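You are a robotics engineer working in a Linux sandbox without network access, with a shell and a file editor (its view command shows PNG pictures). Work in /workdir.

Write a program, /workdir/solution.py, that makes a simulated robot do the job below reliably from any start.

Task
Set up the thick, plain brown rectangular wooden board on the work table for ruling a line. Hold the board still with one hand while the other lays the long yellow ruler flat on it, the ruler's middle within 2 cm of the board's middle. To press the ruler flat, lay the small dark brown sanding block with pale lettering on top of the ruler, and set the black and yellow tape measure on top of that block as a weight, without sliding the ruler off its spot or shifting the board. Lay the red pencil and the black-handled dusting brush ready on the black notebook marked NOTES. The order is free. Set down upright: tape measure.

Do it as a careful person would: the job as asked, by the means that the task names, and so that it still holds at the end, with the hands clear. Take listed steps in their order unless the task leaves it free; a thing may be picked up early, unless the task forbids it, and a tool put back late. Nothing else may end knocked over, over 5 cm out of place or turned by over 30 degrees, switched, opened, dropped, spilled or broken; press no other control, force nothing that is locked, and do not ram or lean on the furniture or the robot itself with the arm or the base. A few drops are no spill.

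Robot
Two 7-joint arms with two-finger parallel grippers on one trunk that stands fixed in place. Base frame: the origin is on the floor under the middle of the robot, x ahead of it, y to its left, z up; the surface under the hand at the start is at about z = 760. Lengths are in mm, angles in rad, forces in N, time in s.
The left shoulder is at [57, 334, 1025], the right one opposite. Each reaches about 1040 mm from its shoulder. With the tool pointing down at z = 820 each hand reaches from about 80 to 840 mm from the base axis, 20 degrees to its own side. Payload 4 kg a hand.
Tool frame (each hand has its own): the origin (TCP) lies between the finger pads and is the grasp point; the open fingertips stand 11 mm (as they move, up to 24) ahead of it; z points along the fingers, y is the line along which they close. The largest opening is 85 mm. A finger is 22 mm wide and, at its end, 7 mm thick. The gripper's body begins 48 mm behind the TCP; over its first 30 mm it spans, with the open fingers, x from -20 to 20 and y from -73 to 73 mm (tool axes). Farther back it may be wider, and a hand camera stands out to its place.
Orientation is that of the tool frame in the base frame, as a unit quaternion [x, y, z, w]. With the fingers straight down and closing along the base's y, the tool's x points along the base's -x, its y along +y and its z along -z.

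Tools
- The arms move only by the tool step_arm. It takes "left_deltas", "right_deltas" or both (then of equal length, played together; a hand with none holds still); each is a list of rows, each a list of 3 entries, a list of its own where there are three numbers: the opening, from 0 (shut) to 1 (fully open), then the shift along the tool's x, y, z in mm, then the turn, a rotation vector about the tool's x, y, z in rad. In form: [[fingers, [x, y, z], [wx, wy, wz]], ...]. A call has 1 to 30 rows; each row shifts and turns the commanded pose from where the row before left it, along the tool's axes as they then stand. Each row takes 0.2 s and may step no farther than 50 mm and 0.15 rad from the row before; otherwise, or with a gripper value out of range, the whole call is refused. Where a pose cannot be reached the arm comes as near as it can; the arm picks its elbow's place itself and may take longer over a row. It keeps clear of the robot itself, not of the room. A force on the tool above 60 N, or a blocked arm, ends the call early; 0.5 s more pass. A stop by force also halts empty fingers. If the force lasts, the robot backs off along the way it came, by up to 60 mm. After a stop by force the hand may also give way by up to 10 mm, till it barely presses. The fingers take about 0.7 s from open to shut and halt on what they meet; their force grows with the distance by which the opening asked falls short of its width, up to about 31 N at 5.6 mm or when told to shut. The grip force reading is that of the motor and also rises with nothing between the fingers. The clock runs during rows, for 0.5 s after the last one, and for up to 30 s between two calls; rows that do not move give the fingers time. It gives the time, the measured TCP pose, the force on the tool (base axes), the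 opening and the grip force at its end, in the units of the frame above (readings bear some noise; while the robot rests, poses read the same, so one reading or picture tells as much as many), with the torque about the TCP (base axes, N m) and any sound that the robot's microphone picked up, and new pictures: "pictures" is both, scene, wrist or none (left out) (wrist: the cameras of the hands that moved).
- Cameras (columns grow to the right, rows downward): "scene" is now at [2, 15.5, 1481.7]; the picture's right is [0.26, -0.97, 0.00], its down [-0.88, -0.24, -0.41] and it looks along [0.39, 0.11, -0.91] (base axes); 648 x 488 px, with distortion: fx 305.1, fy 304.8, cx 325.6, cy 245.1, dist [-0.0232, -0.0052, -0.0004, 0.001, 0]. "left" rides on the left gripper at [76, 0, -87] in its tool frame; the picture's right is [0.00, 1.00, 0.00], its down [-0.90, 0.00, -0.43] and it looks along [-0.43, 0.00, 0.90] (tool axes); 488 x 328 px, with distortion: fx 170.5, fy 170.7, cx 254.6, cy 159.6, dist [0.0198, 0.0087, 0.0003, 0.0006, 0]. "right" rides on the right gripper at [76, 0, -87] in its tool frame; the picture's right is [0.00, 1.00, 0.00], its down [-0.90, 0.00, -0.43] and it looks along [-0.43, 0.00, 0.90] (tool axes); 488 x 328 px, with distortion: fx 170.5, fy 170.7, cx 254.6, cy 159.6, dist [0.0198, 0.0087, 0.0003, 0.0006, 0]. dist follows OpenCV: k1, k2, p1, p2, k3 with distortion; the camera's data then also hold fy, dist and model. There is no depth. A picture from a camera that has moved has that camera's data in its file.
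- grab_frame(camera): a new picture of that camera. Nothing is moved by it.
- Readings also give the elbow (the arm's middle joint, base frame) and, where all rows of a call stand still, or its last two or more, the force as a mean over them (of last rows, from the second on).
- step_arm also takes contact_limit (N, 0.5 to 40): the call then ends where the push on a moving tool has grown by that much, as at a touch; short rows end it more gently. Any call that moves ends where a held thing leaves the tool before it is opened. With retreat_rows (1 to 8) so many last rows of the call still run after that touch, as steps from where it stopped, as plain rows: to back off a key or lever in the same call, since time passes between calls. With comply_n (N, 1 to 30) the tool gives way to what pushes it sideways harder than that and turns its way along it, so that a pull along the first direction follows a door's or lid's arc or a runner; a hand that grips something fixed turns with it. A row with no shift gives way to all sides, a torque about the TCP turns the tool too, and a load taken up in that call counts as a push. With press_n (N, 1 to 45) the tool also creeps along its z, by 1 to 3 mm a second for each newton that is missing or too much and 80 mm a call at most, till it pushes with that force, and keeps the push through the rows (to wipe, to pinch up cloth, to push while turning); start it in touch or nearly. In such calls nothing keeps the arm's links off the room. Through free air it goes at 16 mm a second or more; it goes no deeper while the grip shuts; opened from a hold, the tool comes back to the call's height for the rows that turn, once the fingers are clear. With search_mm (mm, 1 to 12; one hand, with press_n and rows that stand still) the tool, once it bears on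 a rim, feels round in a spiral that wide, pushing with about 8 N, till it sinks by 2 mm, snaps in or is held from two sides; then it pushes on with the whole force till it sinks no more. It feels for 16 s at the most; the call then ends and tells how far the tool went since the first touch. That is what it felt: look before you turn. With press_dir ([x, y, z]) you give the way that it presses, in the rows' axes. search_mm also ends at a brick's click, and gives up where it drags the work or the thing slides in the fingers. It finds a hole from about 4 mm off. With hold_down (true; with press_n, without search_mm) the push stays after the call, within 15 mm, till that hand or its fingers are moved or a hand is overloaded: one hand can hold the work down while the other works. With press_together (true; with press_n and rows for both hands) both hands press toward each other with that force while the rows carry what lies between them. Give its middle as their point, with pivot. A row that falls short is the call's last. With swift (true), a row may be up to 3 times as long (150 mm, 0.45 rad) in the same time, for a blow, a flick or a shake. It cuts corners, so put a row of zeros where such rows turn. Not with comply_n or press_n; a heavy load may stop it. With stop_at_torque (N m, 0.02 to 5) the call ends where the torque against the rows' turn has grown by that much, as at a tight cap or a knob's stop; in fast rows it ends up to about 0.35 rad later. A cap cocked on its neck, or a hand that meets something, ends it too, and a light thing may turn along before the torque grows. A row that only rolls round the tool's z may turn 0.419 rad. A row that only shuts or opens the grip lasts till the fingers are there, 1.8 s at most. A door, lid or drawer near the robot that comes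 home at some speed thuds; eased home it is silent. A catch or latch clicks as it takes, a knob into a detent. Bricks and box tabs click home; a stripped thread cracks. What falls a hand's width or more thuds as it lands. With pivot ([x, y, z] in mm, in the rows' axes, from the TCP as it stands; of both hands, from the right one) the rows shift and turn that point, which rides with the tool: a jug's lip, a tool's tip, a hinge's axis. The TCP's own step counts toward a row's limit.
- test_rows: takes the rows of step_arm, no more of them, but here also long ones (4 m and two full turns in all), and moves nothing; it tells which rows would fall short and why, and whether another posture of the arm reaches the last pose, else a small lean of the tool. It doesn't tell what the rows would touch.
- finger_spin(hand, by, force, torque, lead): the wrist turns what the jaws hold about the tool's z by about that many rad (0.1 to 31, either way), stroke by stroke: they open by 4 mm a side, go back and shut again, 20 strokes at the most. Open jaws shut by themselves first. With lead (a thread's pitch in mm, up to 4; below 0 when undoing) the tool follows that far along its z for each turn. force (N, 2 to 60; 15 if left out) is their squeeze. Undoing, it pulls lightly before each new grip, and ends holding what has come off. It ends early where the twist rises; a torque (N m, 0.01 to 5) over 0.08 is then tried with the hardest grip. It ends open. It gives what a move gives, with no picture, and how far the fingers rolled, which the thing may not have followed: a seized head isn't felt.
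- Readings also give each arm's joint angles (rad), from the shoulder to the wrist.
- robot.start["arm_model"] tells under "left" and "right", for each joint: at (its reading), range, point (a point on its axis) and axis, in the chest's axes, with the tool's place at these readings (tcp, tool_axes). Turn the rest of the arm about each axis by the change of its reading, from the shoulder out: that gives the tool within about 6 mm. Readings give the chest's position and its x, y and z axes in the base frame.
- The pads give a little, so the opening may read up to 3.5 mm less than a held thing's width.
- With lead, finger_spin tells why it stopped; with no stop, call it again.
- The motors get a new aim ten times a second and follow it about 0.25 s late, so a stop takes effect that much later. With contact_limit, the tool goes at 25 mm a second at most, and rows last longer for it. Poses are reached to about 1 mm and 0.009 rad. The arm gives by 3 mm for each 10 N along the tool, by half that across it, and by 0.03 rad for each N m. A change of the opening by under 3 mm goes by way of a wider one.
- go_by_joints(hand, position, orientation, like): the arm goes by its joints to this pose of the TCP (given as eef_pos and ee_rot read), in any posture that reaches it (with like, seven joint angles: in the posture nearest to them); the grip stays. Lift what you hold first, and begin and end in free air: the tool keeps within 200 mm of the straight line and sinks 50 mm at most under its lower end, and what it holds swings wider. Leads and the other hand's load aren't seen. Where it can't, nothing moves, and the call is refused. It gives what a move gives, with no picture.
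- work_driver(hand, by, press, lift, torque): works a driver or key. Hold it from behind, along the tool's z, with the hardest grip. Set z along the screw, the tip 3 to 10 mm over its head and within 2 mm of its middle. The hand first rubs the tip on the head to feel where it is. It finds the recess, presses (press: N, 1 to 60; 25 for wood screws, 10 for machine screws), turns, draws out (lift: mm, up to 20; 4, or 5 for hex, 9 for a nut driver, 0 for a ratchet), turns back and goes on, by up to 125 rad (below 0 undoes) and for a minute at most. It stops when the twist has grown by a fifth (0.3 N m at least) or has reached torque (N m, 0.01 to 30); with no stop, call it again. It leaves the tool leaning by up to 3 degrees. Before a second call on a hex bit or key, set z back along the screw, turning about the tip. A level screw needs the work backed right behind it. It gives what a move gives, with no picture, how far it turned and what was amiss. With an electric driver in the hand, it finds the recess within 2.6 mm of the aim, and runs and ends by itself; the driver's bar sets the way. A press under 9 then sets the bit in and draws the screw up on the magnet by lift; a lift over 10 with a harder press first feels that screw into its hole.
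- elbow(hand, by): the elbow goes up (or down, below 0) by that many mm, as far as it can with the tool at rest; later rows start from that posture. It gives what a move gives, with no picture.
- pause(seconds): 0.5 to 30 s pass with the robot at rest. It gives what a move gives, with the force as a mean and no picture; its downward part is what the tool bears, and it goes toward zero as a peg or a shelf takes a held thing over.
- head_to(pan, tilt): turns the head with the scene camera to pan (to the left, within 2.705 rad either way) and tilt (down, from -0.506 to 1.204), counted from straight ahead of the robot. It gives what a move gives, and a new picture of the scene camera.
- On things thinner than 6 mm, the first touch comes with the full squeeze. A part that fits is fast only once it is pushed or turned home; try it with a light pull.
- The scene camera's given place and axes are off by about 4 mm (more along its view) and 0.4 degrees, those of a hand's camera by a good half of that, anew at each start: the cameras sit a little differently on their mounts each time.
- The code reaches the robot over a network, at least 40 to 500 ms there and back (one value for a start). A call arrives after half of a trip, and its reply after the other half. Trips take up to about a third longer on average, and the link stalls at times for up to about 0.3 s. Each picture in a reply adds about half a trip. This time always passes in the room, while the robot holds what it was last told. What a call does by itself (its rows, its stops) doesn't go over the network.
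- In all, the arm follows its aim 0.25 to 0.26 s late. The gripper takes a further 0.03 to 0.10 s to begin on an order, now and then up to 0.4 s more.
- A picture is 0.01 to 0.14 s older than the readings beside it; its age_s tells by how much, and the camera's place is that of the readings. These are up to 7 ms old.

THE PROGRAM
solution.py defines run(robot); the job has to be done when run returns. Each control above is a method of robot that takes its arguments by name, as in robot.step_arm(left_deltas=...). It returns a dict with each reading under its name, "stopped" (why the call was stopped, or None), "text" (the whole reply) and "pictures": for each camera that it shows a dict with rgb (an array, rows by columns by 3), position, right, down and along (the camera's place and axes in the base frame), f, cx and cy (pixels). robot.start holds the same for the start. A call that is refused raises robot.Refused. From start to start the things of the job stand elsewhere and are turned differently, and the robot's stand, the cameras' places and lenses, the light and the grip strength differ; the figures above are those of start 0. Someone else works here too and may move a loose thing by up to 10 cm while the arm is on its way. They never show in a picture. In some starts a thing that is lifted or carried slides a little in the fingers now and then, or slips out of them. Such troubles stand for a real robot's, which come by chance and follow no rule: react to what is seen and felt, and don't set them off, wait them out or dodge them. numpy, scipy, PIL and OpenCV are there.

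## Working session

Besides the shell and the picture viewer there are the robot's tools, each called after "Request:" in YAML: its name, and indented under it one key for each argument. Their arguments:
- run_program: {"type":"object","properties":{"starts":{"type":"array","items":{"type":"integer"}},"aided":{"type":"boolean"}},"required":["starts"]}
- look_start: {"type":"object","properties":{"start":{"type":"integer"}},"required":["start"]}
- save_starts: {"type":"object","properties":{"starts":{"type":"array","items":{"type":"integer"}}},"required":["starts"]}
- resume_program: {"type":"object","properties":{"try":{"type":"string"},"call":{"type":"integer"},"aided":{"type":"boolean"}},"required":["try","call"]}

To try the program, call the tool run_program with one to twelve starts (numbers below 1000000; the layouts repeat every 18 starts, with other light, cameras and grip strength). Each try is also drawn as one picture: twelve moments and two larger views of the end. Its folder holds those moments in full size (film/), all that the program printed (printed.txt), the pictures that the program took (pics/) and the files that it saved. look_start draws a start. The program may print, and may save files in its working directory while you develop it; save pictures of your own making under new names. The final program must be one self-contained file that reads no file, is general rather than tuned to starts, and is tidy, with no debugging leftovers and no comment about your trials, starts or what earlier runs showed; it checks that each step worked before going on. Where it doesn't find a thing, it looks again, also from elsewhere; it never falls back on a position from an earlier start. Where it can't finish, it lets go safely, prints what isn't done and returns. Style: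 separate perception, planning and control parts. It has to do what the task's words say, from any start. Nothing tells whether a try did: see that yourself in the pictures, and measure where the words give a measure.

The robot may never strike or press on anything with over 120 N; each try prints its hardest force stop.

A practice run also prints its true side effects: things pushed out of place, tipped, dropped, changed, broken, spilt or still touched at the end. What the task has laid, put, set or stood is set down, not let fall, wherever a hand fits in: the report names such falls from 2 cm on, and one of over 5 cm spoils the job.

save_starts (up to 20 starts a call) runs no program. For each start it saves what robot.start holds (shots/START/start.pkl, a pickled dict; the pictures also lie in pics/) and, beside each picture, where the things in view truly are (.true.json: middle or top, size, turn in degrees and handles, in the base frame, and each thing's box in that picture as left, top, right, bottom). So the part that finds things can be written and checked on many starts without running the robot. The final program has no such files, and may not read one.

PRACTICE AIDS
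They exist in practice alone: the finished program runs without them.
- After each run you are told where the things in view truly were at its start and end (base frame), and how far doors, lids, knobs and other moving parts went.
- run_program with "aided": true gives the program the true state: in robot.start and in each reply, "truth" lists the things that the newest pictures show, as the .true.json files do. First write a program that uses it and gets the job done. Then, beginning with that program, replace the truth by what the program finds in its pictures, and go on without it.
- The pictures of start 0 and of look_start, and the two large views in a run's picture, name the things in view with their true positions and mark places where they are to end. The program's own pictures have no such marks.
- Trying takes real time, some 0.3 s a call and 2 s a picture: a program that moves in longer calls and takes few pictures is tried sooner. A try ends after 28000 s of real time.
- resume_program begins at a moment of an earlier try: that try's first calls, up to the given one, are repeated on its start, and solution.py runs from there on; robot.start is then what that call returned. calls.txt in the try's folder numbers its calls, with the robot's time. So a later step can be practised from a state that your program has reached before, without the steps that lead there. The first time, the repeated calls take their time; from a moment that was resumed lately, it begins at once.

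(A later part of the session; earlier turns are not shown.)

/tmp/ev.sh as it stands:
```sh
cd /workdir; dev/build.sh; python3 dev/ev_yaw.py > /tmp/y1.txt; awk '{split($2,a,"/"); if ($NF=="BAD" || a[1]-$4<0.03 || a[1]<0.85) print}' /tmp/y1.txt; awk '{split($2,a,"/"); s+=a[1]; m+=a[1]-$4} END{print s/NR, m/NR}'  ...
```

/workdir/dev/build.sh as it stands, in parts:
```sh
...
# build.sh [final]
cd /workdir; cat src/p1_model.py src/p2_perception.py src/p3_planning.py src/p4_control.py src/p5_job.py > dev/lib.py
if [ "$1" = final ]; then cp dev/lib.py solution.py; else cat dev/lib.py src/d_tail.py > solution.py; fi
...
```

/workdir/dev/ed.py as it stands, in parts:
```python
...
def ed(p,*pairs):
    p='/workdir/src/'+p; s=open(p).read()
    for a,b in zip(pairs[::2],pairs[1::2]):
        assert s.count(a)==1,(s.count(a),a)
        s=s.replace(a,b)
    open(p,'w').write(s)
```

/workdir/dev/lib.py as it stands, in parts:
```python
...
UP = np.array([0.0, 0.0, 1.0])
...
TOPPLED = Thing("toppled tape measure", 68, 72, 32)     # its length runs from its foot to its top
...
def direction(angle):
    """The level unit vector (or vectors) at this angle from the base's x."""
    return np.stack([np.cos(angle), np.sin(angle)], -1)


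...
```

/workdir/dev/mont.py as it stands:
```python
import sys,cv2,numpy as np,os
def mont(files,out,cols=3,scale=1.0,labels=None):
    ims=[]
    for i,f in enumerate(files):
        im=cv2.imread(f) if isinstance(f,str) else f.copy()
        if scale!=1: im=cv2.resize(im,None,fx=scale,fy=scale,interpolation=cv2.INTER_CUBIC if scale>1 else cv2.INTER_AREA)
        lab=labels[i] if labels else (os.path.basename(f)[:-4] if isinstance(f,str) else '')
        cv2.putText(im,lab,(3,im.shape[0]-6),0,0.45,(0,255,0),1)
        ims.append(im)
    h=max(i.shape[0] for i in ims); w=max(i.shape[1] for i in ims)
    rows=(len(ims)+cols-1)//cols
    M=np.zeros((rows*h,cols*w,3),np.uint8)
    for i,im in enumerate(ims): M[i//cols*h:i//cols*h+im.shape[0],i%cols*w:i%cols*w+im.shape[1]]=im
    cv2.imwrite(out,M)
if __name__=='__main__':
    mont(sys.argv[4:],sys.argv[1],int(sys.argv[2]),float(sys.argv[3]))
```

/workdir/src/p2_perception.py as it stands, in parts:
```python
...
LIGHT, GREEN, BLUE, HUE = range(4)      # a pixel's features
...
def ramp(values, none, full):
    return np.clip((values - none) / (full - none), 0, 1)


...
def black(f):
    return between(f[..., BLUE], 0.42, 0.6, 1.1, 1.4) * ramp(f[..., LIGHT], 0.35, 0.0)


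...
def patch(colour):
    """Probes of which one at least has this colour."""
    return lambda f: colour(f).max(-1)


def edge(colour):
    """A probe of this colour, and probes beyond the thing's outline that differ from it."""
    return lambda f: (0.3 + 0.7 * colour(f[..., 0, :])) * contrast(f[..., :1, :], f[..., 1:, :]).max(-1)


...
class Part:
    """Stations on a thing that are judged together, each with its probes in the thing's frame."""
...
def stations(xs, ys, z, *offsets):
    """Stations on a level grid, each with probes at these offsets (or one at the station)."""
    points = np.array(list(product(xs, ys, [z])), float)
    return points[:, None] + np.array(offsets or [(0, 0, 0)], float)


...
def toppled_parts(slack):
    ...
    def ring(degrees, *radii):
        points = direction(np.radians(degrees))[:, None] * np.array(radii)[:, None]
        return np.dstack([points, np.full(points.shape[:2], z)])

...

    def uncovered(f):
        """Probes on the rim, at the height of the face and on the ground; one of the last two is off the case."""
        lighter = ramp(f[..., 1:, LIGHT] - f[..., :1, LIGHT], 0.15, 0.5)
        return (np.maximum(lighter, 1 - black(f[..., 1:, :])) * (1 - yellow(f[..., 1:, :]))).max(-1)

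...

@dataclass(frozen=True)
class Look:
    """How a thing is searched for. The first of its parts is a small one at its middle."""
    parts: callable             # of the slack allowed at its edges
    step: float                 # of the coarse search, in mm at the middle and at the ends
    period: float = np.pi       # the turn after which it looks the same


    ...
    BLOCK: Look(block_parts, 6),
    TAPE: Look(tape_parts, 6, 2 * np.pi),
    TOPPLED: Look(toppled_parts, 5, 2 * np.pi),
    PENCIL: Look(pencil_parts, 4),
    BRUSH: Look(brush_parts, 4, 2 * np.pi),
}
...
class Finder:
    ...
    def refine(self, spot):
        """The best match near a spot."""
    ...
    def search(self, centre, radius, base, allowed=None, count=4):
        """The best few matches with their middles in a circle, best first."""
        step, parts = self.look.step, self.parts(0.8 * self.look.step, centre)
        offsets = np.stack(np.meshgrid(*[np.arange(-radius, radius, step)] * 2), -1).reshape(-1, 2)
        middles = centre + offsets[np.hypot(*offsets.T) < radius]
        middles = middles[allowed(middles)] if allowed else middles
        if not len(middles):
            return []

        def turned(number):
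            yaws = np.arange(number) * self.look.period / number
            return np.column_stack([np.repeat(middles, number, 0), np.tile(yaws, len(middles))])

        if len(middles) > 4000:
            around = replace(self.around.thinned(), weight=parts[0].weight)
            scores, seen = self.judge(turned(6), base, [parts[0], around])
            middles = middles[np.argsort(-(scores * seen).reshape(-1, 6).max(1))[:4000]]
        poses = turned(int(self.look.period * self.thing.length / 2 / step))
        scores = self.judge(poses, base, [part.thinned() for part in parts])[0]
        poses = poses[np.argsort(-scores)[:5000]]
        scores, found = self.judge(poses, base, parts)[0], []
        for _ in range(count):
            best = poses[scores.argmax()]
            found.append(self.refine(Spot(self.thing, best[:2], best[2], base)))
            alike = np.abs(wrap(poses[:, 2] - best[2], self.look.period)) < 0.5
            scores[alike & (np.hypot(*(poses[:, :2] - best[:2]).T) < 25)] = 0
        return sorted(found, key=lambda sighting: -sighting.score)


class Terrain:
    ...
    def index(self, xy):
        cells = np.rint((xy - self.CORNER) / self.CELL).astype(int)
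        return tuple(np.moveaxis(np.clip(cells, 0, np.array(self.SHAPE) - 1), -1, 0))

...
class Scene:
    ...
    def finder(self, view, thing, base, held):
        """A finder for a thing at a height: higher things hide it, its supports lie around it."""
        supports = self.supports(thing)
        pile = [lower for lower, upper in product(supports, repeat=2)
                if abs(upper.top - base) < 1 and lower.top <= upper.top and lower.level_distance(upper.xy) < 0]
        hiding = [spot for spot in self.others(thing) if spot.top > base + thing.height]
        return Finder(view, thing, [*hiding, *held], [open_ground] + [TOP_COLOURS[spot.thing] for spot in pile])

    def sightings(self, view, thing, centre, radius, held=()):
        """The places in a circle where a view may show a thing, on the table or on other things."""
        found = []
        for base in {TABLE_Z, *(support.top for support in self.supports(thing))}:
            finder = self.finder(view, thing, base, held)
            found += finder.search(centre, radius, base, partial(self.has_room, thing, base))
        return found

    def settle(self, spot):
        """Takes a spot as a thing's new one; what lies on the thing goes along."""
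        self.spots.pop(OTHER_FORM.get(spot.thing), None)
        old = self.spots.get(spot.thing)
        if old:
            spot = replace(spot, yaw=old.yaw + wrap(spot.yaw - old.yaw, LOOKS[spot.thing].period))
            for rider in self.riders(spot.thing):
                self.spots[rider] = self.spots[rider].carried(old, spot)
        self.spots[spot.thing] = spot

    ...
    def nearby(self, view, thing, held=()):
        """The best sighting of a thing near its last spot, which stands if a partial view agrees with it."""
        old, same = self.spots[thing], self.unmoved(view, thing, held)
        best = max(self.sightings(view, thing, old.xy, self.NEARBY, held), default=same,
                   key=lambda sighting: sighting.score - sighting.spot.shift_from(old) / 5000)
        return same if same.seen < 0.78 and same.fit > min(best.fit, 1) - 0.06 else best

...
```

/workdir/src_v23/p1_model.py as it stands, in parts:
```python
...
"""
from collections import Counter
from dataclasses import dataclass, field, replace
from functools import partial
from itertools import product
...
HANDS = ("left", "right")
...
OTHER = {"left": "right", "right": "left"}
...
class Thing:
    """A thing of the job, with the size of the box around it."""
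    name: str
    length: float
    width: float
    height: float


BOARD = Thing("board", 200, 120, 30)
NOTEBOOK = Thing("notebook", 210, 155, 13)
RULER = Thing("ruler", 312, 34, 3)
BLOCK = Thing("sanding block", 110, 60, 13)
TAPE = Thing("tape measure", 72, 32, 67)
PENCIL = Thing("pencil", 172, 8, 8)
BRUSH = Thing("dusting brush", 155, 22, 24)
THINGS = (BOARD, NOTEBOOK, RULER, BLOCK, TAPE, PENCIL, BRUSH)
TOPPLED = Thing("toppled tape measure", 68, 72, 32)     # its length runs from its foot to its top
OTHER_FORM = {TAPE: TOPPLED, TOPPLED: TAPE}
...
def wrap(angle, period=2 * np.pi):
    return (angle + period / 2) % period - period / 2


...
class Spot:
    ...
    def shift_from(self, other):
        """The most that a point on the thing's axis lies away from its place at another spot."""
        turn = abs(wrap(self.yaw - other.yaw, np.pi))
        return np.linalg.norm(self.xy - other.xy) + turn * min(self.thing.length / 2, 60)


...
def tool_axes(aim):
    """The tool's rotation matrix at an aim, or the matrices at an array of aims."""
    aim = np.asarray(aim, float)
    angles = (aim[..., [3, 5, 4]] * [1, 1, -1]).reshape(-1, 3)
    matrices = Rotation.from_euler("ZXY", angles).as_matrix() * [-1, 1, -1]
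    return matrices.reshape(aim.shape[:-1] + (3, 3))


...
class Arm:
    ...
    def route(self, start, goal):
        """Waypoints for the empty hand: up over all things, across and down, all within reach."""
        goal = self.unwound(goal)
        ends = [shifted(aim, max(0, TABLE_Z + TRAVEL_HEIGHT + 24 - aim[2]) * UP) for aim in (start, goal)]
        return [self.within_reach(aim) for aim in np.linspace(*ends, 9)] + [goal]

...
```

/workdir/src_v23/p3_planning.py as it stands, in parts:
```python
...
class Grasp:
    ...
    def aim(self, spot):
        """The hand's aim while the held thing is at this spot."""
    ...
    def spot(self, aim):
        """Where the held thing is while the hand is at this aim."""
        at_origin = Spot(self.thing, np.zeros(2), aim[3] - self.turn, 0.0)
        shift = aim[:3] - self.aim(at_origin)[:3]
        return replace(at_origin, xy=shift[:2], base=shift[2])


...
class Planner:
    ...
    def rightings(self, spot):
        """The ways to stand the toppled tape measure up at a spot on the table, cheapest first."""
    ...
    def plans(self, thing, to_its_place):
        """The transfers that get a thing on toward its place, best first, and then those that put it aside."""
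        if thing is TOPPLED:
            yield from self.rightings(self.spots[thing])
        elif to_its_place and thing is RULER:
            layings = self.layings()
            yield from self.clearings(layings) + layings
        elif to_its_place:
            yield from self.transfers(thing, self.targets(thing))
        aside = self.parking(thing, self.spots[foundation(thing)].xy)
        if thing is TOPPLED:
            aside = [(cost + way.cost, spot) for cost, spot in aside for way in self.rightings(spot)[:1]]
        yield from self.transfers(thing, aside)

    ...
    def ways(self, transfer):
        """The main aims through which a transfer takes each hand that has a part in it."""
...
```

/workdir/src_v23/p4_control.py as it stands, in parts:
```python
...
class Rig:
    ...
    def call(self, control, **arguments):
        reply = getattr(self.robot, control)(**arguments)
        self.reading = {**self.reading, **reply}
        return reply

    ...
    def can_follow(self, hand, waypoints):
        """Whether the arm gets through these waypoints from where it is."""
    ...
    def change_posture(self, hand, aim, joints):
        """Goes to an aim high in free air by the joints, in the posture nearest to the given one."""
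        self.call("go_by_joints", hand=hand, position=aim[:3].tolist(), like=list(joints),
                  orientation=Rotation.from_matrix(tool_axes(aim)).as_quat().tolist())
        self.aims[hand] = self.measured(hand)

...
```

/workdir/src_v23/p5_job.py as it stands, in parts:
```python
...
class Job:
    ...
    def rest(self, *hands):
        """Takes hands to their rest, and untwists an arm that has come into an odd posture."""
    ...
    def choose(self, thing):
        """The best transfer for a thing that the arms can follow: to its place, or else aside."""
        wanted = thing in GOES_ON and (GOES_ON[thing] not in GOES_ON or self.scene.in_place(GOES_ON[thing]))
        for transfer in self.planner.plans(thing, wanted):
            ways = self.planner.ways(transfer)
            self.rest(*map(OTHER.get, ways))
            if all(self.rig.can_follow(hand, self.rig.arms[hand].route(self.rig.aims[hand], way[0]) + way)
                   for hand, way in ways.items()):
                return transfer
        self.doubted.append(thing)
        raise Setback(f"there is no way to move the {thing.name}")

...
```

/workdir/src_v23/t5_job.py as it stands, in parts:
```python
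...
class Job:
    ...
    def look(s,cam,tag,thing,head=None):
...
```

View /workdir/view/a.png

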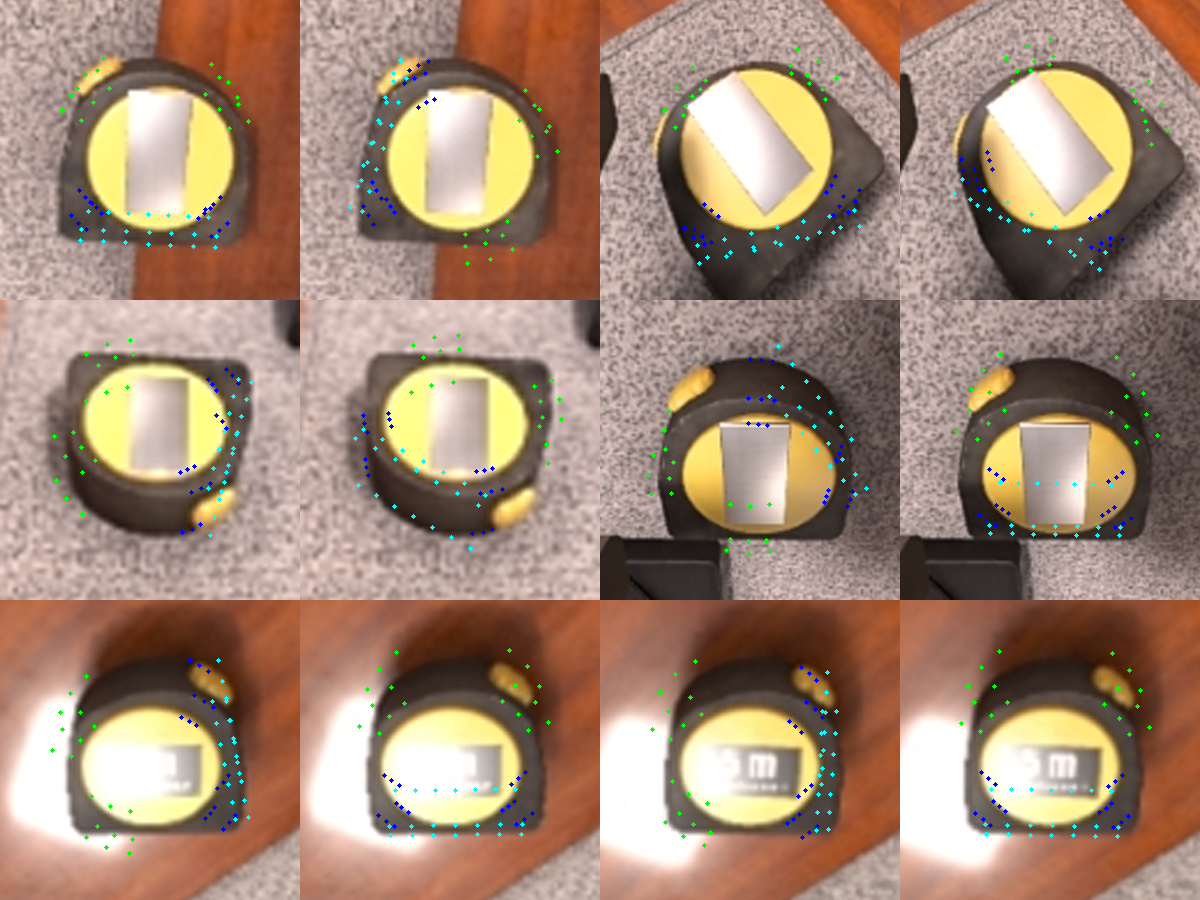

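```bash
cd /workdir && python3 - <<'E'
s=open('src/p2_perception.py').read()
a=s.index('    def uncovered(f):'); b=s.index('@dataclass(frozen=True)\nclass Look')
s=s[:a]+'''    def silhouette(points, outward, weight):
        """The case's edge on both its sides: on the ground where its wall faces the camera, else at its face."""
        points, outward = (np.column_stack([xy, np.zeros(len(xy))]) for xy in (points, outward))
        probes = points[:, None] + outward[:, None] * np.array([[-slack], [slack]])
        probes, normals = np.vstack([probes + 2 * UP, probes + z * UP]), np.vstack([outward, 0.4 * UP - outward])
        return [Part(edge(black), probes * mirror, weight, normals * mirror) for mirror in ([1, 1, 1], [1, -1, 1])]

    z, radial = TOPPLED.height, direction(np.radians([10, 30, 50, 70]))
    arcs = [Part(glossy_yellow, ring(middle + np.array([-12, 12]), 25 - slack, 24))
            for middle in (180, 135, -135, 90, -90, 45, -45)]
    return [Part(patch(yellow), ring(np.arange(0, 360, 20), 25 - slack, 24), 2.0), *arcs,
            *silhouette([(-31, 10), (-31, 22), (-31, 29)], [(-1, 0)] * 3, 1.5),
            *silhouette([(-27, 34), (-20, 34)], [(0, 1)] * 2, 1.0), *silhouette(32.5 * radial, radial, 1.0),
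            Part(not_yellow, stations([-5, 5], [-5, 5], z)),
            Part(not_yellow, ring(np.arange(0, 360, 30), 30, 29 + slack))]


'''+s[b:]
open('src/p2_perception.py','w').write(s)
E
sh /tmp/ev.sh
```

```text
026_start208:27  0.76/0.99 other 0.72 yaw  135 err  -35 [-3.3  3.8] z790 BAD
026_start208:28  0.58/0.46 other 0.55 yaw  139 err  -31 [-1.8  0. ] z790 BAD
026_start208:30  0.81/1.00 other 0.73 yaw  350 err    0 [-3.4 -2.6] z790 
026_start208:32  0.84/1.00 other 0.73 yaw  357 err    7 [-3.4 -4.9] z790 
026_start208:34  0.70/0.99 other 0.67 yaw  249 err   79 [ 5.3 -7.2] z790 BAD
027_start202:3   0.84/1.00 other 0.79 yaw  264 err   -7 [5.7 2.4] z760 
027_start202:4   0.83/1.00 other 0.72 yaw  266 err   -5 [5.2 2.3] z760 
027_start202:11  0.84/0.99 other 0.70 yaw  274 err    3 [ 3.8 -1.5] z760 
027_start202:17  0.90/1.00 other 0.86 yaw  242 err  -29 [-3.8  0.7] z760 BAD
027_start202:18  0.84/1.00 other 0.74 yaw  271 err    0 [ 2.8 -2.2] z760 
027_start202:19  0.84/1.00 other 0.77 yaw  272 err    1 [ 1.7 -2.4] z760 
027_start202:24  0.89/1.00 other 0.86 yaw  213 err  -57 [-3.9  0.3] z760 BAD
027_start202:25  0.88/1.00 other 0.86 yaw  241 err  -29 [-3.2  1.1] z760 BAD
027_start202:27  0.87/0.92 other 0.81 yaw  239 err  -31 [0.2 4.9] z760 BAD
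027_start202:30  0.81/1.00 other 0.72 yaw  267 err   -3 [4.6 0.1] z760 
027_start202:37  0.84/1.00 other 0.71 yaw  265 err   -5 [ 5.2 -0.2] z760 
027_start202:38  0.82/1.00 other 0.76 yaw  269 err   -1 [ 3.5 -1.5] z760 
027_start202:39  0.83/1.00 other 0.82 yaw  282 err   12 [-0.1 -2.8] z760 
027_start202:40  0.81/1.00 other 0.73 yaw  260 err  -10 [3.4 0.9] z760 
027_start202:41  0.93/1.00 other 0.86 yaw  210 err  -60 [-3.5 -1.1] z760 BAD
027_start202:42  0.87/1.00 other 0.85 yaw  243 err  -27 [-3.6  1. ] z760 BAD
027_start202:44  0.84/0.93 other 0.80 yaw  218 err  -52 [-2.2  4. ] z760 BAD
027_start202:45  0.91/1.00 other 0.89 yaw  267 err   -3 [-0.4  3.8] z760 
027_start202:52  0.92/1.00 other 0.86 yaw  235 err  -36 [-3.7 -0.3] z760 BAD
027_start202:54  0.92/1.00 other 0.86 yaw  211 err  -60 [-3.8 -1.1] z760 BAD
028_start202:4   0.83/1.00 other 0.71 yaw  267 err   -4 [5.8 0.6] z760 
028_start202:5   0.83/0.99 other 0.70 yaw  270 err   -1 [ 5.4 -0.5] z760 
0.892469 0.0709877
```

```bash
cd /workdir && sed -i 's/zip(parts\[8:13\],.*):/zip(parts[8:14],[(255,0,0)]*2+[(255,255,0)]*2+[(0,255,0)]*2):/' /tmp/w.py && python3 /tmp/w.py 027_start202:4 027_start202:17 027_start202:41 027_start202:27 026_start208:27 026_start208:34
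```

```text
026_start208 27 135 [1.   1.   1.   1.   1.   1.   1.   1.   0.64 0.7  0.25 0.42 0.57 0.42 0.77 0.77 0.76]
026_start208 27 275 [1.   1.   1.   1.   1.   1.   1.   1.   0.4  0.7  0.45 0.36 0.39 0.38 1.   0.79 0.71]
026_start208 34 249 [1.   1.   1.   1.   1.   1.   1.   1.   0.66 0.76 0.08 0.26 0.22 0.54 1.   1.   0.89]
026_start208 34 350 [0.99 1.   1.   1.   1.   1.   1.   1.   0.3  0.39 0.57 0.54 0.15 0.26 1.   0.88 0.88]
027_start202 4 266 [0.62 1.   0.95 1.   0.91 1.   0.91 1.   0.62 0.93 0.81 0.93 0.36 0.59 1.   0.98 1.  ]
027_start202 4 202 [0.61 0.91 0.91 1.   0.91 1.   0.95 1.   0.26 0.5  0.22 0.8  0.51 0.64 1.   1.   1.  ]
027_start202 17 242 [0.85 1.   1.   1.   1.   1.   0.91 1.   0.71 0.91 0.73 0.98 0.79 0.69 1.   1.   0.98]
027_start202 17 272 [0.85 1.   1.   1.   1.   1.   1.   1.   0.66 0.75 1.   1.   0.37 0.36 1.   0.75 1.  ]
027_start202 27 239 [0.85 1.   1.   1.   1.   1.   0.91 1.   0.63 0.93 0.64 0.8  0.63 0.97 0.98 0.99 0.81]
027_start202 27 337 [0.85 1.   1.   1.   1.   0.91 1.   0.95 0.8  0.49 0.73 0.42 0.72 0.6  1.   0.68 0.73]
027_start202 41 210 [0.9  1.   1.   1.   0.95 1.   0.88 1.   0.86 0.56 0.96 0.89 0.91 0.91 0.98 1.   0.99]
027_start202 41 273 [0.85 1.   1.   1.   1.   1.   1.   1.   1.   0.99 0.47 1.   0.39 0.36 1.   0.7  1.  ]
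```

View /workdir/view/a.png

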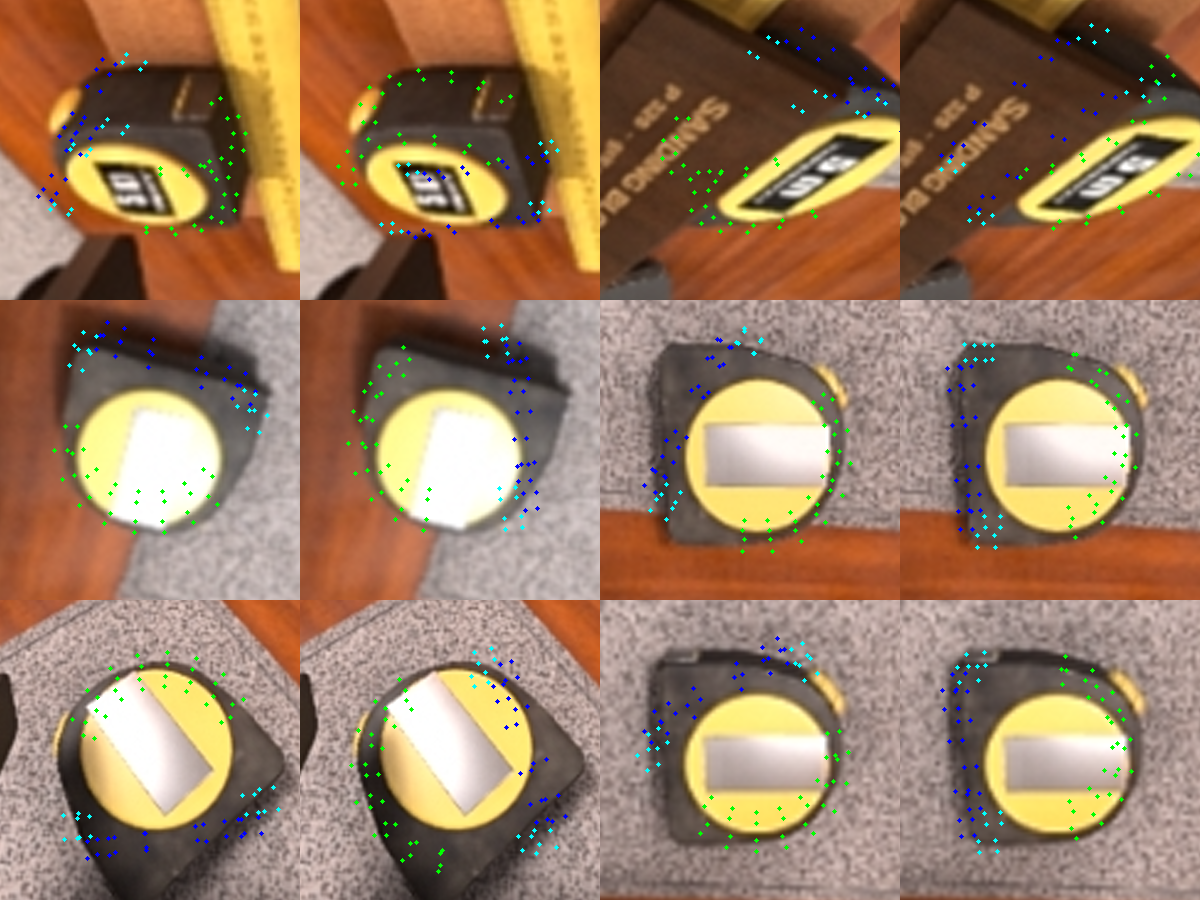

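```bash
cd /workdir && python3 - <<'E'
import sys; sys.path[:0]=['dev']
from ed import ed
ed('p2_perception.py',
"def silhouette(points, outward, weight):","def silhouette(points, outward, leeway, weight):",
"np.array([[-slack], [slack]])","np.array([[-leeway], [leeway]])",
"""[(-31, 10), (-31, 22), (-31, 29)], [(-1, 0)] * 3, 1.5),""","""[(-34, 10), (-34, 21), (-34, 28)], [(-1, 0)] * 3, slack + 1, 1.5),""",
"""            *silhouette([(-27, 34), (-20, 34)], [(0, 1)] * 2, 1.0), *silhouette(32.5 * radial, radial, 1.0),
""","""            *silhouette([(-29, 36), (-22, 36)], [(0, 1)] * 2, slack + 4, 1.0),
            *silhouette(33 * radial, radial, slack + 0.5, 1.0),
""","[10, 30, 50, 70]","[20, 35, 50, 65]")
E
sh /tmp/ev.sh
```

```text
026_start208:27  0.76/0.99 other 0.76 yaw  136 err  -34 [-1.4  2.5] z790 BAD
026_start208:28  0.58/0.48 other 0.57 yaw  138 err  -32 [-2.9  0.1] z790 BAD
026_start208:30  0.81/1.00 other 0.75 yaw  351 err    1 [-3.3 -1.4] z790 
026_start208:32  0.84/1.00 other 0.76 yaw  358 err    8 [-4.4 -5. ] z790 
026_start208:34  0.70/1.00 other 0.70 yaw   40 err   50 [-9.1  4.4] z790 BAD
027_start202:24  0.90/1.00 other 0.89 yaw  275 err    5 [ 1.5 -1.3] z760 
027_start202:27  0.88/0.89 other 0.86 yaw  242 err  -28 [-0.1  3.5] z760 BAD
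027_start202:32  0.93/1.00 other 0.91 yaw  270 err    0 [ 0.5 -2.3] z760 
027_start202:38  0.85/1.00 other 0.83 yaw  274 err    4 [2.7 1.4] z760 
027_start202:41  0.91/1.00 other 0.91 yaw  206 err  -64 [-3.1 -0.9] z760 BAD
027_start202:43  0.92/1.00 other 0.90 yaw  269 err   -1 [-0.2 -2.2] z760 
027_start202:44  0.88/0.89 other 0.84 yaw  237 err  -33 [-0.3  2.7] z760 BAD
027_start202:52  0.92/1.00 other 0.90 yaw  244 err  -27 [-4.  -0.3] z760 BAD
027_start202:53  0.91/1.00 other 0.85 yaw  248 err  -23 [-3.7 -0.4] z760 BAD
027_start202:54  0.91/1.00 other 0.90 yaw  244 err  -27 [-3.8 -0.4] z760 BAD
028_start202:4   0.84/1.00 other 0.71 yaw  273 err    2 [5.4 1. ] z760 
029_start208:6   0.94/1.00 other 0.92 yaw  137 err    1 [-2.8  1.3] z760 
029_start208:11  0.88/1.00 other 0.86 yaw  132 err   -2 [-3.5  2.2] z760 
0.907778 0.0620988
```

```bash
cd /workdir && python3 - <<'E'
import sys; sys.path[:0]=['dev']
from ed import ed
ed('p2_perception.py',
"""            Part(not_yellow, stations([-5, 5], [-5, 5], z)),""",
"""            *(Part(as_dark, ring([132 * side], 30, 41 - slack), 1.0) for side in (-1, 1)),
            Part(not_yellow, stations([-5, 5], [-5, 5], z)),""",
"""    def silhouette(""","""    def as_dark(f):
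        return black(f[..., 1, :]) * ramp(f[..., 1, LIGHT] - f[..., 0, LIGHT], 0.6, 0.25)

    def silhouette(""",
"ring([132 * side], 30, 41 - slack)","ring(side * np.array([128, 132, 136]), 31, 43 - slack)")
E
sh /tmp/ev.sh
```

```text
026_start208:27  0.73/0.99 other 0.72 yaw  347 err   -3 [-1.7  2.8] z790 
026_start208:28  0.58/0.49 other 0.56 yaw  139 err  -31 [-3.2 -0.2] z790 BAD
026_start208:30  0.81/1.00 other 0.68 yaw  351 err    1 [-4.7 -2.3] z790 
026_start208:32  0.84/1.00 other 0.68 yaw  357 err    7 [-5.5 -5.2] z790 
026_start208:34  0.63/0.99 other 0.61 yaw  246 err   76 [ 6.1 -7.2] z790 BAD
027_start202:24  0.91/1.00 other 0.90 yaw  274 err    4 [ 1.7 -1.6] z760 
027_start202:27  0.90/0.90 other 0.83 yaw  244 err  -26 [-0.   3.8] z760 BAD
027_start202:41  0.92/1.00 other 0.92 yaw  207 err  -63 [-3.4 -1. ] z760 BAD
027_start202:44  0.86/0.90 other 0.82 yaw  241 err  -29 [-0.2  3.3] z760 BAD
027_start202:52  0.93/1.00 other 0.84 yaw  244 err  -27 [-4.  -0.2] z760 BAD
027_start202:53  0.91/1.00 other 0.88 yaw  249 err  -22 [-3.7 -0.2] z760 BAD
027_start202:54  0.91/1.00 other 0.87 yaw  245 err  -26 [-3.8 -0.3] z760 BAD
028_start202:4   0.84/1.00 other 0.65 yaw  270 err   -1 [5.7 1.3] z760 
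029_start208:11  0.88/1.00 other 0.86 yaw  133 err   -1 [-3.6  2.5] z760 
0.910494 0.100864
```

```bash
cd /workdir && python3 - <<'E'
import sys; sys.path[:0]=['dev']
from ed import ed
ed('p1_model.py',
"""    height: float


BOARD""","""    height: float
    period: float = np.pi       # the turn after which it looks the same


BOARD""",
'"tape measure", 72, 32, 67)','"tape measure", 72, 32, 67, 2 * np.pi)',
'155, 22, 24)','155, 22, 24, 2 * np.pi)',
'68, 72, 32)     #','68, 72, 32, 2 * np.pi)      #',
"turn = abs(wrap(self.yaw - other.yaw, np.pi))","turn = abs(wrap(self.yaw - other.yaw, self.thing.period))",
"from collections import Counter\n","from collections import Counter\nfrom contextlib import suppress\n")
ed('p2_perception.py',
"    period: float = np.pi       # the turn after which it looks the same\n","",
"Look(tape_parts, 6, 2 * np.pi)","Look(tape_parts, 6)","Look(toppled_parts, 5, 2 * np.pi)","Look(toppled_parts, 5)",
"Look(brush_parts, 4, 2 * np.pi)","Look(brush_parts, 4)",
"np.arange(number) * self.look.period","np.arange(number) * self.thing.period",
"int(self.look.period *","int(self.thing.period *","best[2], self.look.period)","best[2], self.thing.period)",
"LOOKS[spot.thing].period","spot.thing.period",
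"""        best = max(self.sightings(view, thing, old.xy, self.NEARBY, held), default=same,
                   key=lambda sighting: sighting.score - sighting.spot.shift_from(old) / 5000)
""","""        found = self.sightings(view, thing, old.xy, self.NEARBY, held)
        if thing is TOPPLED:        # being nearly round, it shows its turn well only in some views
            kept = self.finder(view, thing, old.base, held).refine(old)
            found = [kept, *(sighting for sighting in found if sighting.score > kept.score + 0.05)]
        best = max(found, default=same, key=lambda sighting: sighting.score - sighting.spot.shift_from(old) / 5000)
""")
ed('p3_planning.py',
"""for cost, spot in aside for way in self.rightings(spot)[:1]]""",
"""for cost, spot in aside for way in self.rightings(spot)[:1]
                     if spot.shift_from(self.spots[thing]) > 30]""")
ed('p4_control.py',
'''        """Goes to an aim high in free air by the joints, in the posture nearest to the given one."""
        self.call("go_by_joints", hand=hand, position=aim[:3].tolist(), like=list(joints),
                  orientation=Rotation.from_matrix(tool_axes(aim)).as_quat().tolist())
''','''        """Goes to an aim high in free air by the joints, if it can, in the posture nearest to the given one."""
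        with suppress(self.robot.Refused):
            self.call("go_by_joints", hand=hand, position=aim[:3].tolist(), like=list(joints),
                      orientation=Rotation.from_matrix(tool_axes(aim)).as_quat().tolist())
''')
ed('p5_job.py',
"""            self.rest(*map(OTHER.get, ways))
            if all(self.rig.can_follow(hand, self.rig.arms[hand].route(self.rig.aims[hand], way[0]) + way)
                   for hand, way in ways.items()):
                return transfer
""","""            for resting in (map(OTHER.get, ways), HANDS):       # from its rest an arm may get farther
                self.rest(*resting)
                if all(self.rig.can_follow(hand, self.rig.arms[hand].route(self.rig.aims[hand], way[0]) + way)
                       for hand, way in ways.items()):
                    return transfer
""")
E
sed -n '/^def toppled_parts/,/^@dataclass/p' src/p2_perception.py; dev/build.sh; awk 'length>120' src/p*.py; python3 dev/mock.py 0 0 3 12 2>&1 | tail -8 | cut -c1-200; python3 dev/ev_topple.py up '026_start20[0-4]' | awk '{print}' | cut -c1-100 | head -30
```

```text
def toppled_parts(slack):
    """The tape measure on its side: a yellow disc with a label or clip, in a dark rim with a square foot."""
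    def ring(degrees, *radii):
        points = direction(np.radians(degrees))[:, None] * np.array(radii)[:, None]
        return np.dstack([points, np.full(points.shape[:2], z)])

    def glossy_yellow(f):
        return np.maximum(yellow(f), 0.9 * ramp(f[..., LIGHT], 0.6, 0.8)).max(-1)

    def not_yellow(f):
        return 1 - yellow(f).min(-1)

    def as_dark(f):
        return black(f[..., 1, :]) * ramp(f[..., 1, LIGHT] - f[..., 0, LIGHT], 0.6, 0.25)

    def silhouette(points, outward, leeway, weight):
        """The case's edge on both its sides: on the ground where its wall faces the camera, else at its face."""
        points, outward = (np.column_stack([xy, np.zeros(len(xy))]) for xy in (points, outward))
        probes = points[:, None] + outward[:, None] * np.array([[-leeway], [leeway]])
        probes, normals = np.vstack([probes + 2 * UP, probes + z * UP]), np.vstack([outward, 0.4 * UP - outward])
        return [Part(edge(black), probes * mirror, weight, normals * mirror) for mirror in ([1, 1, 1], [1, -1, 1])]

    z, radial = TOPPLED.height, direction(np.radians([20, 35, 50, 65]))
    arcs = [Part(glossy_yellow, ring(middle + np.array([-12, 12]), 25 - slack, 24))
            for middle in (180, 135, -135, 90, -90, 45, -45)]
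    return [Part(patch(yellow), ring(np.arange(0, 360, 20), 25 - slack, 24), 2.0), *arcs,
            *silhouette([(-34, 10), (-34, 21), (-34, 28)], [(-1, 0)] * 3, slack + 1, 1.5),
            *silhouette([(-29, 36), (-22, 36)], [(0, 1)] * 2, slack + 4, 1.0),
            *silhouette(33 * radial, radial, slack + 0.5, 1.0),
            *(Part(as_dark, ring(side * np.array([128, 132, 136]), 31, 43 - slack), 1.0) for side in (-1, 1)),
            Part(not_yellow, stations([-5, 5], [-5, 5], z)),
            Part(not_yellow, ring(np.arange(0, 360, 30), 30, 29 + slack))]


@dataclass(frozen=True)
Done.
0 OK clock 151 cpu 5 least gap 57
Done.
3 OK clock 184 cpu 10 least gap 46
Done.
12 OK clock 174 cpu 10 least gap 38
026_start200:9   tilt   1 up 0.92/1.00 lying 0.63/1.00 fit 0.63 [9.2 1.3] 168 760.0 1.8s
026_start200:10  tilt   1 up 0.91/1.00 lying 0.66/0.99 fit 0.66 [-40.6  11.7] 107 760.0 2.0s
026_start200:11  tilt   1 up 0.92/1.00 lying 0.53/1.00 fit 0.53 [-5.8 -4.5] -31 760.0 1.6s
026_start200:21  tilt   1 up 0.92/1.00 lying 0.53/1.00 fit 0.53 [-6.  -4.7] -30 760.0 1.4s
026_start200:22  tilt   1 up 0.88/1.00 lying 0.52/0.75 fit 0.55 [ 8.4 47.4] 168 760.0 1.5s
026_start200:24  tilt   1 up 0.92/1.00 lying 0.60/1.00 fit 0.60 [ 6.5 -0.5] 169 806.0 2.1s
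026_start201:18  tilt   1 up 0.90/0.98 lying 0.69/1.00 fit 0.69 [3.5 1.6] -161 760.0 1.7s
026_start201:19  tilt   1 up 0.90/0.95 lying 0.63/0.92 fit 0.65 [-10.8 -12.5] -44 760.0 2.2s
026_start201:21  tilt   0 up 0.99/1.00 lying 0.58/1.00 fit 0.58 [4.2 1.8] 168 806.0 2.0s
026_start202:14  tilt   1 up 0.95/1.00 lying 0.61/1.00 fit 0.61 [-4.1 -5.5] 158 760.0 1.6s
026_start202:15  tilt   1 up 0.91/1.00 lying 0.58/0.99 fit 0.58 [-9.  3.] -151 760.0 1.7s
026_start203:9   tilt   1 up 0.92/1.00 lying 0.57/1.00 fit 0.57 [-1.7 -4.5] 157 760.0 1.3s
026_start203:10  tilt   1 up 0.93/1.00 lying 0.62/0.94 fit 0.63 [-6.5  8.3] -129 760.0 1.6s
026_start203:11  tilt   1 up 0.94/1.00 lying 0.57/1.00 fit 0.57 [-6.1 -1.4] 171 760.0 1.5s
026_start203:21  tilt   1 up 0.95/1.00 lying 0.61/1.00 fit 0.61 [-4.7  4.6] -156 760.0 1.5s
026_start203:22  tilt   1 up 0.96/1.00 lying 0.59/1.00 fit 0.60 [-7.   3.8] -152 760.0 1.9s
026_start203:24  tilt   1 up 0.96/1.00 lying 0.64/1.00 fit 0.64 [-1.2 -2.8] 162 806.0 2.3s
026_start204:9   tilt   1 up 0.95/1.00 lying 0.57/1.00 fit 0.57 [-1.9 -3.9] 155 760.0 1.8s
026_start204:10  tilt   1 up 0.99/1.00 lying 0.58/0.99 fit 0.58 [-7.9  4.9] -150 760.0 1.9s
026_start204:11  tilt   1 up 0.91/1.00 lying 0.56/1.00 fit 0.56 [-3.3 -3.6] 155 760.0 1.7s
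026_start204:21  tilt   1 up 0.93/1.00 lying 0.58/1.00 fit 0.58 [-3.7 -3.5] 156 760.0 2.0s
026_start204:22  tilt   1 up 0.98/1.00 lying 0.63/0.99 fit 0.64 [-7.2  5.7] -147 760.0 1.9s
026_start204:24  tilt   0 up 0.96/1.00 lying 0.66/1.00 fit 0.66 [-0.6  0.9] -164 806.0 2.1s
```

```bash
cd /workdir && python3 dev/ev_topple.py lying '026_start20[28]' '029*' | cut -c1-75 | awk '{split($5,a,"/");split($7,b,"/"); if (b[1]-a[1]<0.12) print}'
```

```text
026_start202:16  tilt  90 up 0.82/1.00 lying 0.93/1.00 fit 0.94 [-2.1  4.4]
026_start208:26  tilt  94 up 0.88/1.00 lying 0.92/1.00 fit 0.92 [-1.1  0.2]
026_start208:28  tilt  94 up 0.72/0.89 lying 0.62/0.60 fit 0.76 [20.8 75.8]
026_start208:30  tilt  94 up 0.76/1.00 lying 0.81/1.00 fit 0.81 [-4.7 -2.3]
026_start208:32  tilt  94 up 0.76/1.00 lying 0.84/1.00 fit 0.84 [-5.5 -5.2]
026_start208:35  tilt  94 up 0.79/1.00 lying 0.85/1.00 fit 0.85 [-4.8 -4.5]
026_start208:37  tilt  94 up 0.79/1.00 lying 0.86/1.00 fit 0.86 [-4.5 -4.3]
029_start208:7   tilt  90 up 0.80/1.00 lying 0.89/1.00 fit 0.89 [-3.9  2.9]
029_start208:9   tilt  90 up 0.81/1.00 lying 0.89/1.00 fit 0.89 [-4.  3.] 8
029_start208:11  tilt  90 up 0.79/1.00 lying 0.88/1.00 fit 0.88 [-3.6  2.5]
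```

Request:
resume_program:
  try: "026_start208"
  call: 128
  aided: true

```text
start 208: the program ran to its end; ended at 469 s after 76 calls; force stops 0; side effects: none; picture: runs/030_start208/film.png
truly, at the start (base frame, mm): ruler middle [309.0, 332.0, 761.0], turned -90.0 degrees; mahogany blank middle [385.0, 44.0, 775.0], turned 81.0 degrees; sanding block middle [885.0, -430.0, 766.0], turned -86.0 degrees; tape measure middle [439.0, 317.0, 793.0], turned -107.0 degrees; pencil middle [299.0, -206.0, 764.0], turned -94.0 degrees; notebook middle [490.0, -216.0, 766.0], turned 33.0 degrees; dusting brush middle [747.0, 7.0, 771.0], turned -15.0 degrees; long hex key middle [735.0, 183.0, 766.0], turned -67.0 degrees; wrench case lid middle [720.0, 207.0, 765.0], turned to 180.0 degrees (shut 0.0, open 180.0); guitar pick middle [719.0, 213.0, 764.0], turned -85.0 degrees; long hex bit middle [775.0, 180.0, 783.0], turned -90.0 degrees; oil spray button middle [760.0, -300.0, 877.0], slid to -0.0 (shut 0.0, open 5.0); long hex bit middle [783.0, 180.0, 783.0], turned -90.0 degrees; long hex bit middle [791.0, 180.0, 783.0], turned -90.0 degrees; microfibre cloth middle [691.0, -244.0, 778.0], its own corners [[621.0, -185.0, 793.0], [637.0, -317.0, 763.0], [778.0, -259.0, 777.0], [742.0, -193.0, 786.0]], 43% lying open; sanitiser lid middle [704.0, 324.0, 781.0], turned to -0.0 degrees (shut 0.0, open 100.0)
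truly, at the end (base frame, mm): ruler middle [385.0, 43.0, 791.0], turned -99.0 degrees; mahogany blank middle [385.0, 44.0, 775.0], turned 81.0 degrees; sanding block middle [379.0, 54.0, 799.0], turned -9.0 degrees; tape measure middle [384.0, 42.0, 839.0], turned 79.0 degrees; pencil middle [469.0, -219.0, 777.0], turned -57.0 degrees; notebook middle [490.0, -216.0, 766.0], turned 33.0 degrees; dusting brush middle [516.0, -203.0, 784.0], turned -58.0 degrees
truly, parts that move: wrench case lid turns from 0 (shut) to 180 (open) degrees: 180 at the start, 180 to 180 on the way, 180 at the end; oil spray button slides from 0 (shut) to 5 (open) mm: -0 at the start, -0 to -0 on the way, -0 at the end; sanitiser lid turns from 0 (shut) to 100 (open) degrees: -0 at the start, -0 to -0 on the way, -0 at the end; file case lid turns from 0 (shut) to 180 (open) degrees: 180 at the start, 180 to 180 on the way, 180 at the end
Done.
```

Request:
resume_program:
  try: "026_start202"
  call: 73
  aided: true

```text
start 202: the program ran to its end; ended at 691 s after 241 calls; force stops 0; side effects: none; picture: runs/031_start202/film.png
truly, at the start (base frame, mm): ruler middle [289.0, 564.0, 761.0], turned -90.0 degrees; mahogany blank middle [269.0, 179.0, 775.0], turned 7.0 degrees; sanding block middle [785.0, -280.0, 766.0], turned -86.0 degrees; tape measure middle [395.0, 425.0, 793.0], turned -5.0 degrees; pencil middle [381.0, -37.0, 764.0], turned 94.0 degrees; notebook middle [258.0, -150.0, 766.0], turned 13.0 degrees; dusting brush middle [647.0, 157.0, 771.0], turned -15.0 degrees; oil spray button middle [661.0, -150.0, 877.0], slid to -0.0 (shut 0.0, open 5.0); long hex key middle [635.0, 333.0, 766.0], turned -67.0 degrees;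 wrench case lid middle [620.0, 357.0, 765.0], turned to 180.0 degrees (shut 0.0, open 180.0); long hex bit middle [675.0, 330.0, 783.0], turned -90.0 degrees; guitar pick middle [619.0, 364.0, 764.0], turned -85.0 degrees; long hex bit middle [683.0, 330.0, 783.0], turned -90.0 degrees; long hex bit middle [691.0, 330.0, 783.0], turned -90.0 degrees; microfibre cloth middle [591.0, -94.0, 778.0], its own corners [[521.0, -35.0, 793.0], [537.0, -167.0, 763.0], [679.0, -108.0, 777.0], [642.0, -43.0, 786.0]], 43% lying open; fretboard oil bottle middle [661.0, -150.0, 813.0], turned 175.0 degrees
truly, at the end (base frame, mm): ruler middle [270.0, 178.0, 791.0], turned -159.0 degrees; mahogany blank middle [269.0, 179.0, 775.0], turned 7.0 degrees; sanding block middle [269.0, 176.0, 799.0], turned -68.0 degrees; tape measure middle [271.0, 175.0, 839.0], turned 22.0 degrees; pencil middle [255.0, -109.0, 777.0], turned 103.0 degrees; notebook middle [279.0, -96.0, 766.0], turned 13.0 degrees; dusting brush middle [307.0, -97.0, 784.0], turned -77.0 degrees; winder chuck middle [604.0, 546.0, 785.0], turned to 0.0 degrees (shut 0.0, open 360.0); grey table runner middle [587.0, 521.0, 761.0], turned -93.0 degrees
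truly, parts that move: oil spray button slides from 0 (shut) to 5 (open) mm: -0 at the start, -0 to -0 on the way, -0 at the end; wrench case lid turns from 0 (shut) to 180 (open) degrees: 180 at the start, 180 to 180 on the way, 180 at the end; sanitiser lid turns from 0 (shut) to 100 (open) degrees: -0 at the start, -0 to -0 on the way, -0 at the end; sanitiser start button slides from 0 (shut) to 1 (open) mm: -0 at the start, -0 to -0 on the way, -0 at the end; file case lid turns from 0 (shut) to 180 (open) degrees: 180 at the start, 180 to 180 on the way, 180 at the end; winder chuck turns from 0 (shut) to 360 (open) degrees: -0 at the start, -0 to -0 on the way, 0 at the end; winder trigger slides from 0 (shut) to 4 (open) mm: -0 at the start, -0 to -0 on the way, -0 at the end; sixth tuning peg turns from 0 (shut) to 360 (open) degrees: 0 at the start, 0 to 0 on the way, 0 at the end
Setback: the tape measure is not where it was.
Setback: the ruler slipped out of the fingers.
Setback: the ruler slipped out of the fingers.
Setback: the ruler slipped out of the fingers.
Setback: the ruler slipped out of the fingers.
Done.
```

```bash
cd /workdir && grep -E "PLAN|PRINT|FORM|MISSED|CANNOT" runs/030_start208/log.txt runs/031_start202/log.txt | cut -d: -f2- | cut -c1-140
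```

```text
[ 304.4 #3] PLAN sanding block 56.4 right [ 3.14 -0.32  0.    0.  ] to [384.  51.] 80 793.0 hold None
[ 342.3 #18]   FORM topple [443.  57.] 350 z790 sc 0.94 seen 1.00 fit 0.94 ERR [-4.4  3.9] 90 dz 2 tilt 94
[ 347.9 #20] PLAN toppled tape measure 11.0 right [3.14 0.   0.   0.  ] to [ 603. -103.] 135 760.0 hold None
[ 386.5 #36] PLAN toppled tape measure 2.2 right [ 0.   -0.95  0.    0.  ] to [ 602. -103.] 136 760.0 hold None
[ 427.4 #53]   FORM tape m [ 610. -102.] 43 z760 sc 0.91 seen 1.00 fit 0.91 ERR [ 2.6 -1.3] -4 dz 0 tilt 1
[ 427.4 #53] PLAN tape measure 0.2 right [3.14 0.   0.   0.  ] to [385.  49.] 80 806.0 hold None
[ 468.2 #70] PRINT Done.
[ 154.5 #3] PLAN tape measure 7.7 left [0. 0. 0. 0.] to [412. 711.] 270 760.0 hold None
[ 169.9 #5]   FORM topple [415. 213.] 271 z760 sc 0.94 seen 1.00 fit 0.94 ERR [-0.4 -2.4] 89 dz 0 tilt 90
[ 169.9 #5] PRINT Setback: the tape measure is not where it was.
[ 243.9 #28] PLAN toppled tape measure 5.2 right [0. 0. 0. 0.] to [475.  21.] 225 760.0 hold None
[ 281.0 #43] PLAN toppled tape measure 1.2 left [ 0.   -0.95  0.    0.  ] to [487.  32.] 232 760.0 hold None
[ 316.3 #59]   FORM tape m [488.  28.] 327 z760 sc 0.94 seen 1.00 fit 0.94 ERR [2.9 1. ] -1 dz 0 tilt 1
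[ 324.7 #60] PLAN ruler 2.3 left [3.14 0.16 0.   0.  ] to [274. 183.] 8 790.0 hold [200.89 114.96 813.93   0.     0.     0.6 ]
[ 367.6 #78] MISSED left [ 17.82 261.19 -28.39   0.55   0.    -0.  ] [-0.76  0.52 -0.37  2.29  0.28  0.54 -0.5 ]
[ 368.9 #79] PRINT Setback: the ruler slipped out of the fingers.
[ 391.8 #87] PLAN ruler 2.6 left [3.14 0.08 0.   0.  ] to [271. 178.] 22 790.0 hold [367.26 138.08 813.93   4.19   0.    -0.6 ]
[ 426.3 #104] MISSED left [ 21.71 229.42 -29.34   0.15  -0.    -0.01] [-0.58  0.46 -0.31  2.4   0.33  0.4  -0.54]
[ 427.6 #105] PRINT Setback: the ruler slipped out of the fingers.
[ 447.3 #111] PLAN ruler 2.6 left [3.14 0.08 0.   0.  ] to [271. 179.] 22 790.0 hold [366.91 138.71 813.93   4.19   0.    -0.6 ]
[ 481.6 #128] MISSED left [ 23.96 229.07 -28.14   0.29  -0.    -0.  ] [-0.57  0.46 -0.28  2.4   0.26  0.39 -0.59]
[ 482.8 #129] PRINT Setback: the ruler slipped out of the fingers.
[ 503.1 #135] PLAN ruler 2.7 left [3.14 0.08 0.   0.  ] to [270. 179.] 22 790.0 hold [365.91 138.64 813.93   4.19   0.    -0.6 ]
[ 536.8 #152] MISSED left [ 19.51 190.15  -8.44   0.28   0.    -0.  ] [-0.48  0.38 -0.32  2.42  0.18  0.45 -0.65]
[ 538.1 #153] PRINT Setback: the ruler slipped out of the fingers.
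[ 558.2 #159] PLAN ruler 2.7 left [3.14 0.08 0.   0.  ] to [270. 179.] 22 790.0 hold [366.81 138.97 813.93   4.19   0.    -0.6 ]
[ 612.7 #184] PLAN sanding block 0.4 right [ 3.14 -0.16  0.    0.  ] to [272. 178.] 21 793.0 hold None
[ 653.1 #202] PLAN tape measure 0.2 left [3.14 0.   0.   0.  ] to [272. 176.] 22 806.0 hold None
[ 690.9 #219] PRINT Done.
```

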